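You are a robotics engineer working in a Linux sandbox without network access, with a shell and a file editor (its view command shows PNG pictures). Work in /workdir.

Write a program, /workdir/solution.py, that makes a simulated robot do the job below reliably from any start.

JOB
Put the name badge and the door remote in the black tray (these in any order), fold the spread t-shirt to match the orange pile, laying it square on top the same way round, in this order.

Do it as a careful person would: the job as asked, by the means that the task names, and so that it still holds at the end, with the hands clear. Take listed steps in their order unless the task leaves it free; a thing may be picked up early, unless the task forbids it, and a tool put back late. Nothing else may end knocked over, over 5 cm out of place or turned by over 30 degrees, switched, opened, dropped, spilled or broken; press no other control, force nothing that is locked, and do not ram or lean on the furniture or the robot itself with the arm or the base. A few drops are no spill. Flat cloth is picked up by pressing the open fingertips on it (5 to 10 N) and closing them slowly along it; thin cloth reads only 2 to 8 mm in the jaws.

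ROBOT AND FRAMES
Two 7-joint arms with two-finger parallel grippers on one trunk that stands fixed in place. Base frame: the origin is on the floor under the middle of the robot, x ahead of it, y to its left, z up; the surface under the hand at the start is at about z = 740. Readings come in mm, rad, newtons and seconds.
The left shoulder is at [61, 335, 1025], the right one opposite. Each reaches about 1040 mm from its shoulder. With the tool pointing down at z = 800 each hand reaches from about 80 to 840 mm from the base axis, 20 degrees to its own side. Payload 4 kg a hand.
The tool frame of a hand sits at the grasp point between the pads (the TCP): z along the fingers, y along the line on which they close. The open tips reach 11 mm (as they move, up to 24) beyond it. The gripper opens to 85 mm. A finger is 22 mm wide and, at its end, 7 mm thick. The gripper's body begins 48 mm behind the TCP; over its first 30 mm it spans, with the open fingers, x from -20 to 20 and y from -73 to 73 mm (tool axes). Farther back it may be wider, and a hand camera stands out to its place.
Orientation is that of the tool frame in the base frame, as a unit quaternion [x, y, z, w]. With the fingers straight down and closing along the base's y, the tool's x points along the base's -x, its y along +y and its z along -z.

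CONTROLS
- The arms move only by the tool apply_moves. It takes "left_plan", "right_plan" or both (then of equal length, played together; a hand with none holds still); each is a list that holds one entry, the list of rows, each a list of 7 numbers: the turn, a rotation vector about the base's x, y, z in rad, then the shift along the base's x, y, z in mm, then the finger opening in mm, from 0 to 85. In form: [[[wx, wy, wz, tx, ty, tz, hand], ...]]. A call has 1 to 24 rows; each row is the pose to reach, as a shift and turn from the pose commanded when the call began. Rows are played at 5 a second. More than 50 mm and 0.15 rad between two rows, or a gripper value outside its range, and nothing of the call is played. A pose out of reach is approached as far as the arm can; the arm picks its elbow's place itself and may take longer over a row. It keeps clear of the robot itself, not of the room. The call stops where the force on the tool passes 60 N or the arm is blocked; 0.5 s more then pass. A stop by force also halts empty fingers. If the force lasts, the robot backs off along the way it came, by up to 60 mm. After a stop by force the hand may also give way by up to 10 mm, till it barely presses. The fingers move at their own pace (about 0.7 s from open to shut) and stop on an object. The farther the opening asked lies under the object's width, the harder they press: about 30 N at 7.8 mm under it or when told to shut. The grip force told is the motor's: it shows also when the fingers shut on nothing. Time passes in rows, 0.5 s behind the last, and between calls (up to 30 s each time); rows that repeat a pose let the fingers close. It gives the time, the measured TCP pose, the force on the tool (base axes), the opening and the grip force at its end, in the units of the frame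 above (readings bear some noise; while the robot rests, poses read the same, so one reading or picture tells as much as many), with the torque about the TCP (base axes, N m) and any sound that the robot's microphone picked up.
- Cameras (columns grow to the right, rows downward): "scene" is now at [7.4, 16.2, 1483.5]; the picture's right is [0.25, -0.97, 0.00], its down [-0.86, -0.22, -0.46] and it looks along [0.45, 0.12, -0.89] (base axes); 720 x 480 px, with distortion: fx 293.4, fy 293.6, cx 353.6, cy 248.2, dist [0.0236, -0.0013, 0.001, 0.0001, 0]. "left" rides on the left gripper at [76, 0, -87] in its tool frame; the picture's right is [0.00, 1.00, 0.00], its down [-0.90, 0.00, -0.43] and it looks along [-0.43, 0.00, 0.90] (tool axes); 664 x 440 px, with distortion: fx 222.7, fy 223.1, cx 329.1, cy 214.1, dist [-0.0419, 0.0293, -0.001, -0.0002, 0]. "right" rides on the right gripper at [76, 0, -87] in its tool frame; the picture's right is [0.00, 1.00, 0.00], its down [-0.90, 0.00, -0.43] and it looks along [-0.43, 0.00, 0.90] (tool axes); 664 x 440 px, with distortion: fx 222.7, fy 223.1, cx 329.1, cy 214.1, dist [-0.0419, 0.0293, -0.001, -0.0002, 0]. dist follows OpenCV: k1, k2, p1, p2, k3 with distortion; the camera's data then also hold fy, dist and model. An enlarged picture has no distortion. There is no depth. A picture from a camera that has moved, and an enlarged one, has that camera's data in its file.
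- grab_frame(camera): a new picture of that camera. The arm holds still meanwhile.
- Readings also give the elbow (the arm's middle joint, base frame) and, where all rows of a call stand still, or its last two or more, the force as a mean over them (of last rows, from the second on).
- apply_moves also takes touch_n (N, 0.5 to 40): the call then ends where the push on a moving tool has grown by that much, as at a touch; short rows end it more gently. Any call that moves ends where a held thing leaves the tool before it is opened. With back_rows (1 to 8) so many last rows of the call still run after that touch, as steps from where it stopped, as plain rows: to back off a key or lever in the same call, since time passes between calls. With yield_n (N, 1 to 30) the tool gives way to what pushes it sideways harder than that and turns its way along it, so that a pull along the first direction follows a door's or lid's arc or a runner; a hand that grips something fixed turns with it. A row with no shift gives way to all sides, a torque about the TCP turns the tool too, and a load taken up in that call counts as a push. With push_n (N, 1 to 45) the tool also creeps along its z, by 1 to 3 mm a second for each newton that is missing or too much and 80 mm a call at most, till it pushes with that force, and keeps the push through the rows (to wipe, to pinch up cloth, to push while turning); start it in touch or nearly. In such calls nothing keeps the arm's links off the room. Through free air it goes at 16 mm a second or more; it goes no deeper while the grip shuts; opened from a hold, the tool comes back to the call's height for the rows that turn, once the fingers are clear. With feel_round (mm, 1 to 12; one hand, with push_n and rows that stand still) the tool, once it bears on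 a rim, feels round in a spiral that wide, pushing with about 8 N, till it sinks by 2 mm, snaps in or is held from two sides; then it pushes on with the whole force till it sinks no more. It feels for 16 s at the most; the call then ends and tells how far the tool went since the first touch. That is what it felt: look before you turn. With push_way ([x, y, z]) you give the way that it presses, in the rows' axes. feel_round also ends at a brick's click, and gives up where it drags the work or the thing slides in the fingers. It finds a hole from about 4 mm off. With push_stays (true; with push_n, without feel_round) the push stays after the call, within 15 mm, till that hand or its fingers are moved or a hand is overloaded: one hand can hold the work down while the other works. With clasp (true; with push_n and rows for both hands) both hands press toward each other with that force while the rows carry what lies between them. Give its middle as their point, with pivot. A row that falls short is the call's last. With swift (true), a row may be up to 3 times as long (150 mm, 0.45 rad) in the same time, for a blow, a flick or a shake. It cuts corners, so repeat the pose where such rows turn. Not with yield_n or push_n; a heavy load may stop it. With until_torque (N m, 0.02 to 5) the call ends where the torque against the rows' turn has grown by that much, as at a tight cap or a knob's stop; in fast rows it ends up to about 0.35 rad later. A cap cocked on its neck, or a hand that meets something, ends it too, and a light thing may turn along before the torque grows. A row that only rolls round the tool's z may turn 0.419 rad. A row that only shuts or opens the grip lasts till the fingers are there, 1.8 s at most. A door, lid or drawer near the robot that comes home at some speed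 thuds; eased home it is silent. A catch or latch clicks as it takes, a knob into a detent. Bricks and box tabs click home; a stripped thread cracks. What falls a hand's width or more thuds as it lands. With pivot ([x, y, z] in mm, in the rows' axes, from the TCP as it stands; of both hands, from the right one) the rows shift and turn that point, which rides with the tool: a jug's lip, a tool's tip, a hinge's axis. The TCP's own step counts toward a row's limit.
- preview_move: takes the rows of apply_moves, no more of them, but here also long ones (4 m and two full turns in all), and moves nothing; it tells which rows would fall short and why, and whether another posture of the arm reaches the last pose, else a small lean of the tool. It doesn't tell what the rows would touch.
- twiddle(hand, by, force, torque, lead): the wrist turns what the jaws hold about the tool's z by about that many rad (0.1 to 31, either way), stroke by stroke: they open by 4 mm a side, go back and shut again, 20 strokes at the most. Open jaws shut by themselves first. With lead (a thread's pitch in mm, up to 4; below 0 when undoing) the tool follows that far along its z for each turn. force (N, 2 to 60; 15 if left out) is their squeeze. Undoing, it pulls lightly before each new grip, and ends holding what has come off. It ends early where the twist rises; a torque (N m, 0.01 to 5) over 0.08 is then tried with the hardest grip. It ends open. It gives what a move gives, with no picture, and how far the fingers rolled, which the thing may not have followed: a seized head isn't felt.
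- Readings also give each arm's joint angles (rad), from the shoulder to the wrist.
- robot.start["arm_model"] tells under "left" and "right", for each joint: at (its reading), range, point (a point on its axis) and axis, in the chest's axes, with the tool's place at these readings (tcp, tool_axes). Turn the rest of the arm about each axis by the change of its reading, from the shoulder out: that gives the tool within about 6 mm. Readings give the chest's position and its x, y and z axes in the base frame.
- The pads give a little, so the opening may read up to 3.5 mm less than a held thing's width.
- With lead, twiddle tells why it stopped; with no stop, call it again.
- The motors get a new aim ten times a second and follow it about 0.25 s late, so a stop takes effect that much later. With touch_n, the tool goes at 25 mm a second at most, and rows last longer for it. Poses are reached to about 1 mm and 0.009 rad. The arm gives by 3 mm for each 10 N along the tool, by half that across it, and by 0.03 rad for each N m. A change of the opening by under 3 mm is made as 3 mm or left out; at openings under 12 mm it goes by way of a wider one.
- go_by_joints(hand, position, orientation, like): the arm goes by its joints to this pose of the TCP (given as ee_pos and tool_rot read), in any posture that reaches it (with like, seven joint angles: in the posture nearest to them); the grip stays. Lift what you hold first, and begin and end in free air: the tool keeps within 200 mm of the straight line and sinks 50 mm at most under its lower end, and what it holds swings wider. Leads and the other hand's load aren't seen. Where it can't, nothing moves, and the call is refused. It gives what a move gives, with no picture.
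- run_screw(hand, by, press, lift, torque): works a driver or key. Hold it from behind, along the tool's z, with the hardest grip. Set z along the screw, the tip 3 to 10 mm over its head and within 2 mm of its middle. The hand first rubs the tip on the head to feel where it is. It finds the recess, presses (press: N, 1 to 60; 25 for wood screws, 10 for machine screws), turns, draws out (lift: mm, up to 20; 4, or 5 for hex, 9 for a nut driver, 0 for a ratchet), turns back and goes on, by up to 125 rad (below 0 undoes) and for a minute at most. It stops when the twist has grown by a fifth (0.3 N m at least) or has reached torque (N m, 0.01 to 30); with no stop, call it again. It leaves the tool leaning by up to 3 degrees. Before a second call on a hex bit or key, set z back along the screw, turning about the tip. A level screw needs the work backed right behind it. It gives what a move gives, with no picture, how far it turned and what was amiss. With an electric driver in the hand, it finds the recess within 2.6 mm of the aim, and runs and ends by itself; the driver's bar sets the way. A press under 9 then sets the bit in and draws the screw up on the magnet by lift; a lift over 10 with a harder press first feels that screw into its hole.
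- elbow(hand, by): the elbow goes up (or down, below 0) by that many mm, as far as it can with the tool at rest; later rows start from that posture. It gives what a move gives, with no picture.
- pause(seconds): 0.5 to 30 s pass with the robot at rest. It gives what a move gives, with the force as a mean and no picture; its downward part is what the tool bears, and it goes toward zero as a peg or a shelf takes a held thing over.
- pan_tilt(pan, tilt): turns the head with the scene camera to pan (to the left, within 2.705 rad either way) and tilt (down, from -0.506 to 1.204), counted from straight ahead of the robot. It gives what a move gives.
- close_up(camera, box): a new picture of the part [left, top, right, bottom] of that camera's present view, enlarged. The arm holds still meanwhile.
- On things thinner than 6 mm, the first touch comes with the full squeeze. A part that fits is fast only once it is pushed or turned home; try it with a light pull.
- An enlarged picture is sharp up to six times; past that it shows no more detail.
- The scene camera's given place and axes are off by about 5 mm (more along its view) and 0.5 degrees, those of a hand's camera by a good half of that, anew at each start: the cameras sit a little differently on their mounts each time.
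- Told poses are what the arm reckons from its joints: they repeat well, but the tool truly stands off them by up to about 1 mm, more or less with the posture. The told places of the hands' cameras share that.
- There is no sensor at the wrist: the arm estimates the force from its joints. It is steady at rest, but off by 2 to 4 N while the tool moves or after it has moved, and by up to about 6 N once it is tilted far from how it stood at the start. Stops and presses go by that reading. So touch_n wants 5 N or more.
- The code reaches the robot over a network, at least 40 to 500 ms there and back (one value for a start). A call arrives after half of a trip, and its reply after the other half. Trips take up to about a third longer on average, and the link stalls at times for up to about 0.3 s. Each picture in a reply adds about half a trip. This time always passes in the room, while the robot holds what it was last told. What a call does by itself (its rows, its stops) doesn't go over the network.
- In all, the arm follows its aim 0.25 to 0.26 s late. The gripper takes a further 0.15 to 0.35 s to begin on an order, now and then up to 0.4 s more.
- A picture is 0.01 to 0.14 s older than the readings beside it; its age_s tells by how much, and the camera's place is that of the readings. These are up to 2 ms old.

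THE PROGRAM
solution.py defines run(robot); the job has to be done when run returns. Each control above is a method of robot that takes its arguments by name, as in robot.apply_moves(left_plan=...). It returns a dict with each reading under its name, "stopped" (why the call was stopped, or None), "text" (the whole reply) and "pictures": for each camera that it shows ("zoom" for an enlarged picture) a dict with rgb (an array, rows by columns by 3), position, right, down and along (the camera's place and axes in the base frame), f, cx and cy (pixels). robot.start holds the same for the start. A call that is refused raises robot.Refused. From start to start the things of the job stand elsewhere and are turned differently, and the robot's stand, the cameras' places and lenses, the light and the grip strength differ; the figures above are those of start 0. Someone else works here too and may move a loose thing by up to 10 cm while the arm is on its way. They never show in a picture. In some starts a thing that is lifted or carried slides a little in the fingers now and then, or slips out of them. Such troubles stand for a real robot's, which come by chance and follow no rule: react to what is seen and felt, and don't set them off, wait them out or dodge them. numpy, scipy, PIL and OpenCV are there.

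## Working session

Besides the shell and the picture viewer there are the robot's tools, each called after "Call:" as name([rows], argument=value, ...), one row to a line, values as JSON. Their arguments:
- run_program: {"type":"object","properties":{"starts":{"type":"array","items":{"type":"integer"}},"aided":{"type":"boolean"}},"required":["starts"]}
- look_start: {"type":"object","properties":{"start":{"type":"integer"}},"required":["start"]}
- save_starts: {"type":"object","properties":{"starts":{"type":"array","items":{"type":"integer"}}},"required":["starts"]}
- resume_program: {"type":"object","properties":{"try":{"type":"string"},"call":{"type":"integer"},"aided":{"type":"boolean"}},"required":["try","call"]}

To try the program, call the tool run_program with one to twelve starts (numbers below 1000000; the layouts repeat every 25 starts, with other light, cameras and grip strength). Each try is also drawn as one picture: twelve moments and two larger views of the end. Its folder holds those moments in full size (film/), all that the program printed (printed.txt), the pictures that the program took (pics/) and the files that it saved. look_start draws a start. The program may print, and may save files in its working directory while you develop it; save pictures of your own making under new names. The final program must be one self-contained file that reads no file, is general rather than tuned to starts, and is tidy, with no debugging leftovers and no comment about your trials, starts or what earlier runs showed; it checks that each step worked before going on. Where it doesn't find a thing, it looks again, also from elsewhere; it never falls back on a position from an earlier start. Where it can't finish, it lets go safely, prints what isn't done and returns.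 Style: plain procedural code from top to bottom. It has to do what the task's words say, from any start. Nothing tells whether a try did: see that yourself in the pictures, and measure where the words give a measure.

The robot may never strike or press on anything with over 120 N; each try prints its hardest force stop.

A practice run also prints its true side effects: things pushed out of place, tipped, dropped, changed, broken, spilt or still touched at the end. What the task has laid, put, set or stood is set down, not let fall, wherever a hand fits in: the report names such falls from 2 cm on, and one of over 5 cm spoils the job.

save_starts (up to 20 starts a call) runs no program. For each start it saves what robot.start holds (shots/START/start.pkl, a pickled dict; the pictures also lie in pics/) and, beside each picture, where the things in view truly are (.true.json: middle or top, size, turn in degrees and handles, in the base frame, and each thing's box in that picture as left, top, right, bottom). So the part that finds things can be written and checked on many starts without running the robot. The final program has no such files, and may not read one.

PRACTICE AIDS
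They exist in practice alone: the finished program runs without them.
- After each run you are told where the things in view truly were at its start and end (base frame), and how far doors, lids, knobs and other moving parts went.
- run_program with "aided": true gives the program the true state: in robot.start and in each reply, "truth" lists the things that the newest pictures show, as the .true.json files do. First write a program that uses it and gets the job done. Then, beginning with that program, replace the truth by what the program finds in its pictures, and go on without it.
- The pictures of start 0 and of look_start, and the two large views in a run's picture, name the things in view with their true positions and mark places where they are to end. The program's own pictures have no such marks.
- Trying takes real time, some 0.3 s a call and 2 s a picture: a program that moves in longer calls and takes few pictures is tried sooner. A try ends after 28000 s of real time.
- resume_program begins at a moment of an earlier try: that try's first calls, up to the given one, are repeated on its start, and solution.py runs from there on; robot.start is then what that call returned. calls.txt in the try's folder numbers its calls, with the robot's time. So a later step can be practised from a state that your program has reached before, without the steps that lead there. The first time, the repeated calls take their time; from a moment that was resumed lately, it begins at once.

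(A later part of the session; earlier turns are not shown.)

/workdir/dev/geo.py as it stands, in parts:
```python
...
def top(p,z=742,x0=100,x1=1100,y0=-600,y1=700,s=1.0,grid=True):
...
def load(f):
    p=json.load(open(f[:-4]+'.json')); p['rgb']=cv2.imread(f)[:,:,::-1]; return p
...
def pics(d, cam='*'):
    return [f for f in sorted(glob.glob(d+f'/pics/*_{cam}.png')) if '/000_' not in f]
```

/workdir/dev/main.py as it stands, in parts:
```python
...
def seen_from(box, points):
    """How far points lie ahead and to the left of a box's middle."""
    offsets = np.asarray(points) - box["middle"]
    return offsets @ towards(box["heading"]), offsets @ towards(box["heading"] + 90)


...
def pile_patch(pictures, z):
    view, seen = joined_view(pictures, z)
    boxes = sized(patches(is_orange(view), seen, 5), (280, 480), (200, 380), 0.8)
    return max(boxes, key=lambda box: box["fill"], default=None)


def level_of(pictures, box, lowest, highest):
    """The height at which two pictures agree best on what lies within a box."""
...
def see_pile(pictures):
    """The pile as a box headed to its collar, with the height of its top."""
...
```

View /workdir/dev/v.png

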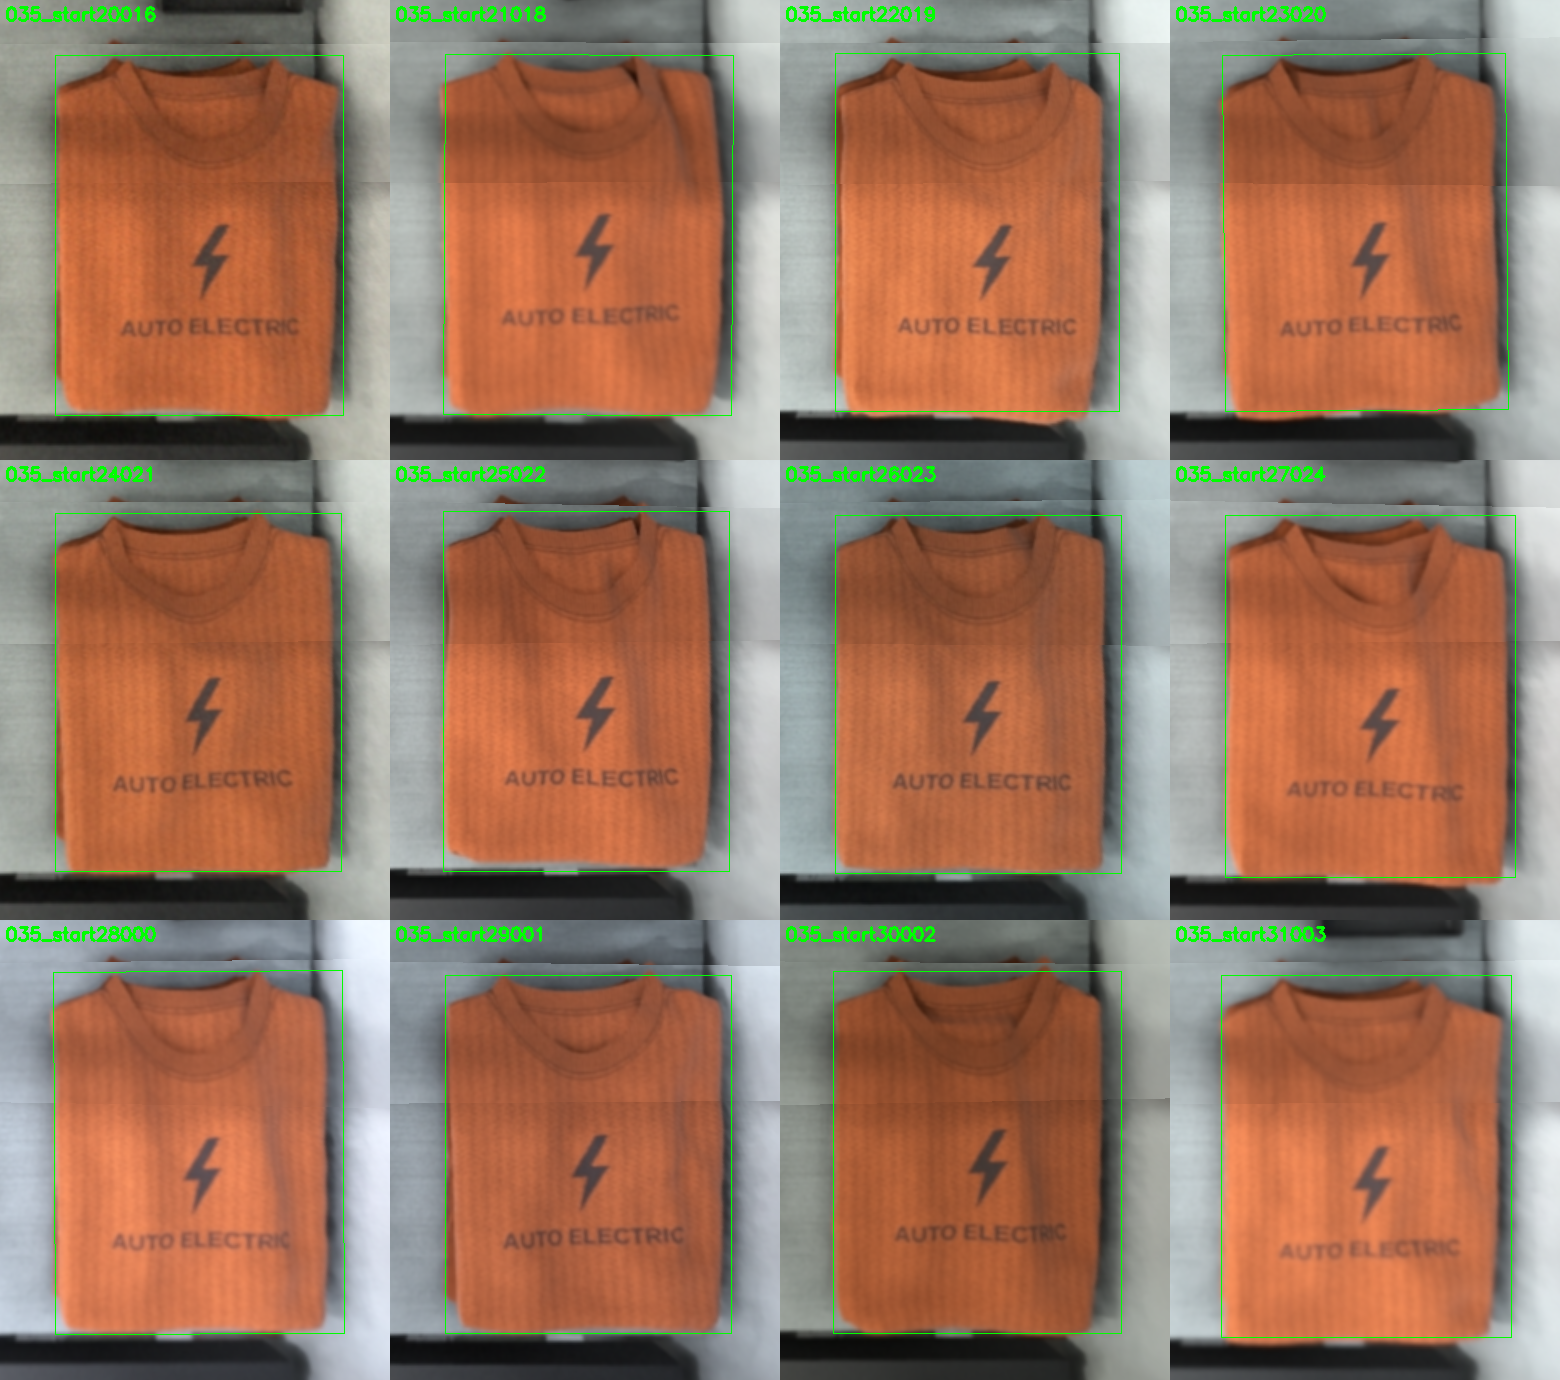

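```bash
cd /workdir; cat > dev/reg.py <<'EOF'
import sys, glob, os; sys.path.insert(0,'/workdir/dev')
from geo import *
import main as M
def L(fs,off=0):
    P=[load(f) for f in fs]
    for p in P:
        for k in ('position','right','down','along'): p[k]=np.array(p[k])
        p['position']=p['position']+off*p['along']
    return P
flat={"middle":np.array([592.,187]),"heading":91.6,"length":.85*700,"width":.9*493}
R=[]
for d in sorted(glob.glob(f'/workdir/runs/{sys.argv[1]}_*')):
    fs=pics(d,'right')
    off=M.level_of(L(fs[-11:-9]),flat,729,757)-743
    A,B=L(fs[-6:-3],off),L(fs[-3:],off)
    a=M.see_pile(A)
    b=M.pile_patch(B,a['top']+25)
    a2=M.pile_patch(A,a['top'])
    ah,le=M.seen_from(a,b['outline']); l,w=a['length']/2,a['width']/2
    right=np.mean([-le[abs(ah-x)<6].min()-w for x in (-100,0,100)])
    R.append((a['top'],off,a['middle'][1],a['width'],right,b['width']))
    print(os.path.basename(d),np.round(R[-1],1))
R=np.array(R); print(R.mean(0).round(1),R.std(0).round(1)); print(np.corrcoef(R.T).round(2)); print(np.polyfit(R[:,0],R[:,4],1))
EOF
python3 dev/reg.py 035
```

```text
035_start20016 [ 769.     4.  -330.5  290.1   -4.5  288.6]
035_start21018 [ 768.     3.  -330.   290.1   -8.4  287.8]
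035_start22019 [ 764.    11.  -329.5  288.   -12.5  276.7]
035_start23020 [ 772.     8.  -327.2  285.2   -7.8  281.3]
035_start24021 [ 768.     4.  -329.5  288.    -5.2  284.8]
035_start25022 [ 769.     5.  -328.5  288.   -11.8  280. ]
035_start26023 [ 774.    -2.  -328.   285.   -11.2  274.9]
035_start27024 [ 774.    -5.  -331.   289.    -3.8  286. ]
035_start28000 [ 770.    -3.  -328.8  288.2   -9.2  280.7]
035_start29001 [ 773.     0.  -329.   287.    -5.5  282. ]
035_start30002 [ 768.     2.  -329.   289.   -12.8  278.5]
035_start31003 [ 765.     0.  -327.   289.    -9.5  283. ]
[ 769.5    2.2 -329.   288.1   -8.5  282. ] [3.1 4.4 1.2 1.6 3.1 4.1]
[[ 1.   -0.56 -0.08 -0.5   0.42 -0.01]
 [-0.56  1.    0.12 -0.08 -0.31 -0.13]
 [-0.08  0.12  1.   -0.6  -0.48 -0.53]
 [-0.5  -0.08 -0.6   1.    0.19  0.66]
 [ 0.42 -0.31 -0.48  0.19  1.    0.78]
 [-0.01 -0.13 -0.53  0.66  0.78  1.  ]]
[   0.41326137 -326.52534757]
```

```bash
cd /workdir; cat > dev/t9.py <<'EOF'
import sys, glob, os; sys.path.insert(0,'/workdir/dev')
from geo import *
ims=[]
for d in sorted(glob.glob(f'/workdir/runs/{sys.argv[1]}_*')):
    b=top(load(pics(d,'right')[4]),752,590,850,-480,-160,1.0,False)
    cv2.putText(b,os.path.basename(d)[9:],(5,20),0,.6,(0,255,0),2); ims.append(b)
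d='/workdir/runs/035_start23020'
for f in pics(d,'right')[:4]:
    b=top(load(f),752,590,850,-480,-160,1.0,False); cv2.putText(b,'23020 '+os.path.basename(f)[:3],(5,20),0,.6,(0,255,255),2); ims.append(b)
cv2.imwrite('/workdir/dev/v.png',np.vstack([np.hstack(ims[i:i+4]) for i in range(0,len(ims),4)]))
EOF
python3 dev/t9.py 035; cat runs/035*/printed.txt | sort | uniq -c
```

```text
     12 The badge and the remote are in the tray, and the shirt is folded on the pile.
```

View /workdir/dev/v.png

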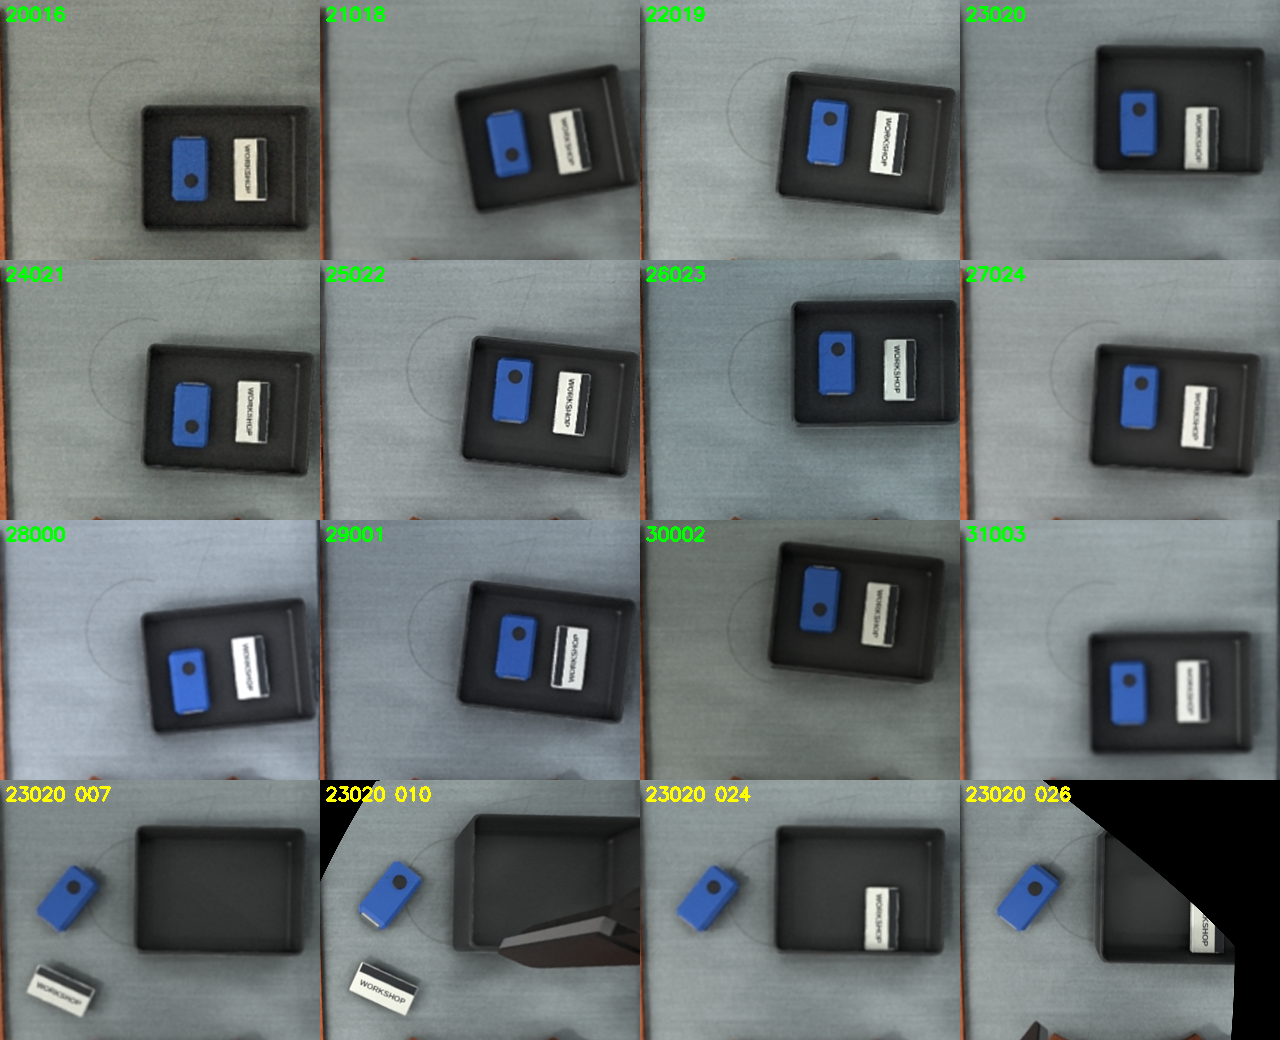

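```bash
cd /workdir && cmp dev/main.py solution.py && echo same && python3 -m py_compile solution.py && echo compiles && wc -l solution.py && ls -la --time-style=full-iso solution.py && ls -la --time-style=full-iso runs | tail -5 && ls runs/035 && grep -n -i -E "open\(|np\.load|imread|imwrite|pickle|truth|\.save\(" solution.py; for f in $(find runs/035 -name printed.txt | sort); do echo "== $f"; tail -n 3 $f; done; find runs/035 -name 'solution*.py' | head -3
```

```text
same
compiles
788 solution.py
-rw-r--r-- 1 agent agent 36681 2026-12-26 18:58:04.993651089 +0000 solution.py
drwxr-xr-x   4 agent agent 4096 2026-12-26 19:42:21.468963218 +0000 035_start27024
drwxr-xr-x   4 agent agent 4096 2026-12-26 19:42:32.892963764 +0000 035_start28000
drwxr-xr-x   4 agent agent 4096 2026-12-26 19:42:17.796963042 +0000 035_start29001
drwxr-xr-x   4 agent agent 4096 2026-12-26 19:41:01.116959376 +0000 035_start30002
drwxr-xr-x   4 agent agent 4096 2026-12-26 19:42:32.860963762 +0000 035_start31003ls: cannot access 'runs/035': No such file or directory
find: ‘runs/035’: No such file or directory
find: ‘runs/035’: No such file or directory
```

```bash
cd /workdir && for d in runs/035_*; do echo "== $d"; tail -n 4 $d/printed.txt; done; ls runs/035_start20016; ls -d runs/03[5-9]* | wc -l
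```

```text
== runs/035_start20016
The badge and the remote are in the tray, and the shirt is folded on the pile.
== runs/035_start21018
The badge and the remote are in the tray, and the shirt is folded on the pile.
== runs/035_start22019
The badge and the remote are in the tray, and the shirt is folded on the pile.
== runs/035_start23020
The badge and the remote are in the tray, and the shirt is folded on the pile.
== runs/035_start24021
The badge and the remote are in the tray, and the shirt is folded on the pile.
== runs/035_start25022
The badge and the remote are in the tray, and the shirt is folded on the pile.
== runs/035_start26023
The badge and the remote are in the tray, and the shirt is folded on the pile.
== runs/035_start27024
The badge and the remote are in the tray, and the shirt is folded on the pile.
== runs/035_start28000
The badge and the remote are in the tray, and the shirt is folded on the pile.
== runs/035_start29001
The badge and the remote are in the tray, and the shirt is folded on the pile.
== runs/035_start30002
The badge and the remote are in the tray, and the shirt is folded on the pile.
== runs/035_start31003
The badge and the remote are in the tray, and the shirt is folded on the pile.
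calls.txt
film
film.png
pics
printed.txt
solution.py
12
```

```bash
cd /workdir && for d in runs/035_*; do cmp $d/solution.py solution.py && echo "$d same"; done
```

```text
runs/035_start20016 same
runs/035_start21018 same
runs/035_start22019 same
runs/035_start23020 same
runs/035_start24021 same
runs/035_start25022 same
runs/035_start26023 same
runs/035_start27024 same
runs/035_start28000 same
runs/035_start29001 same
runs/035_start30002 same
runs/035_start31003 same
```

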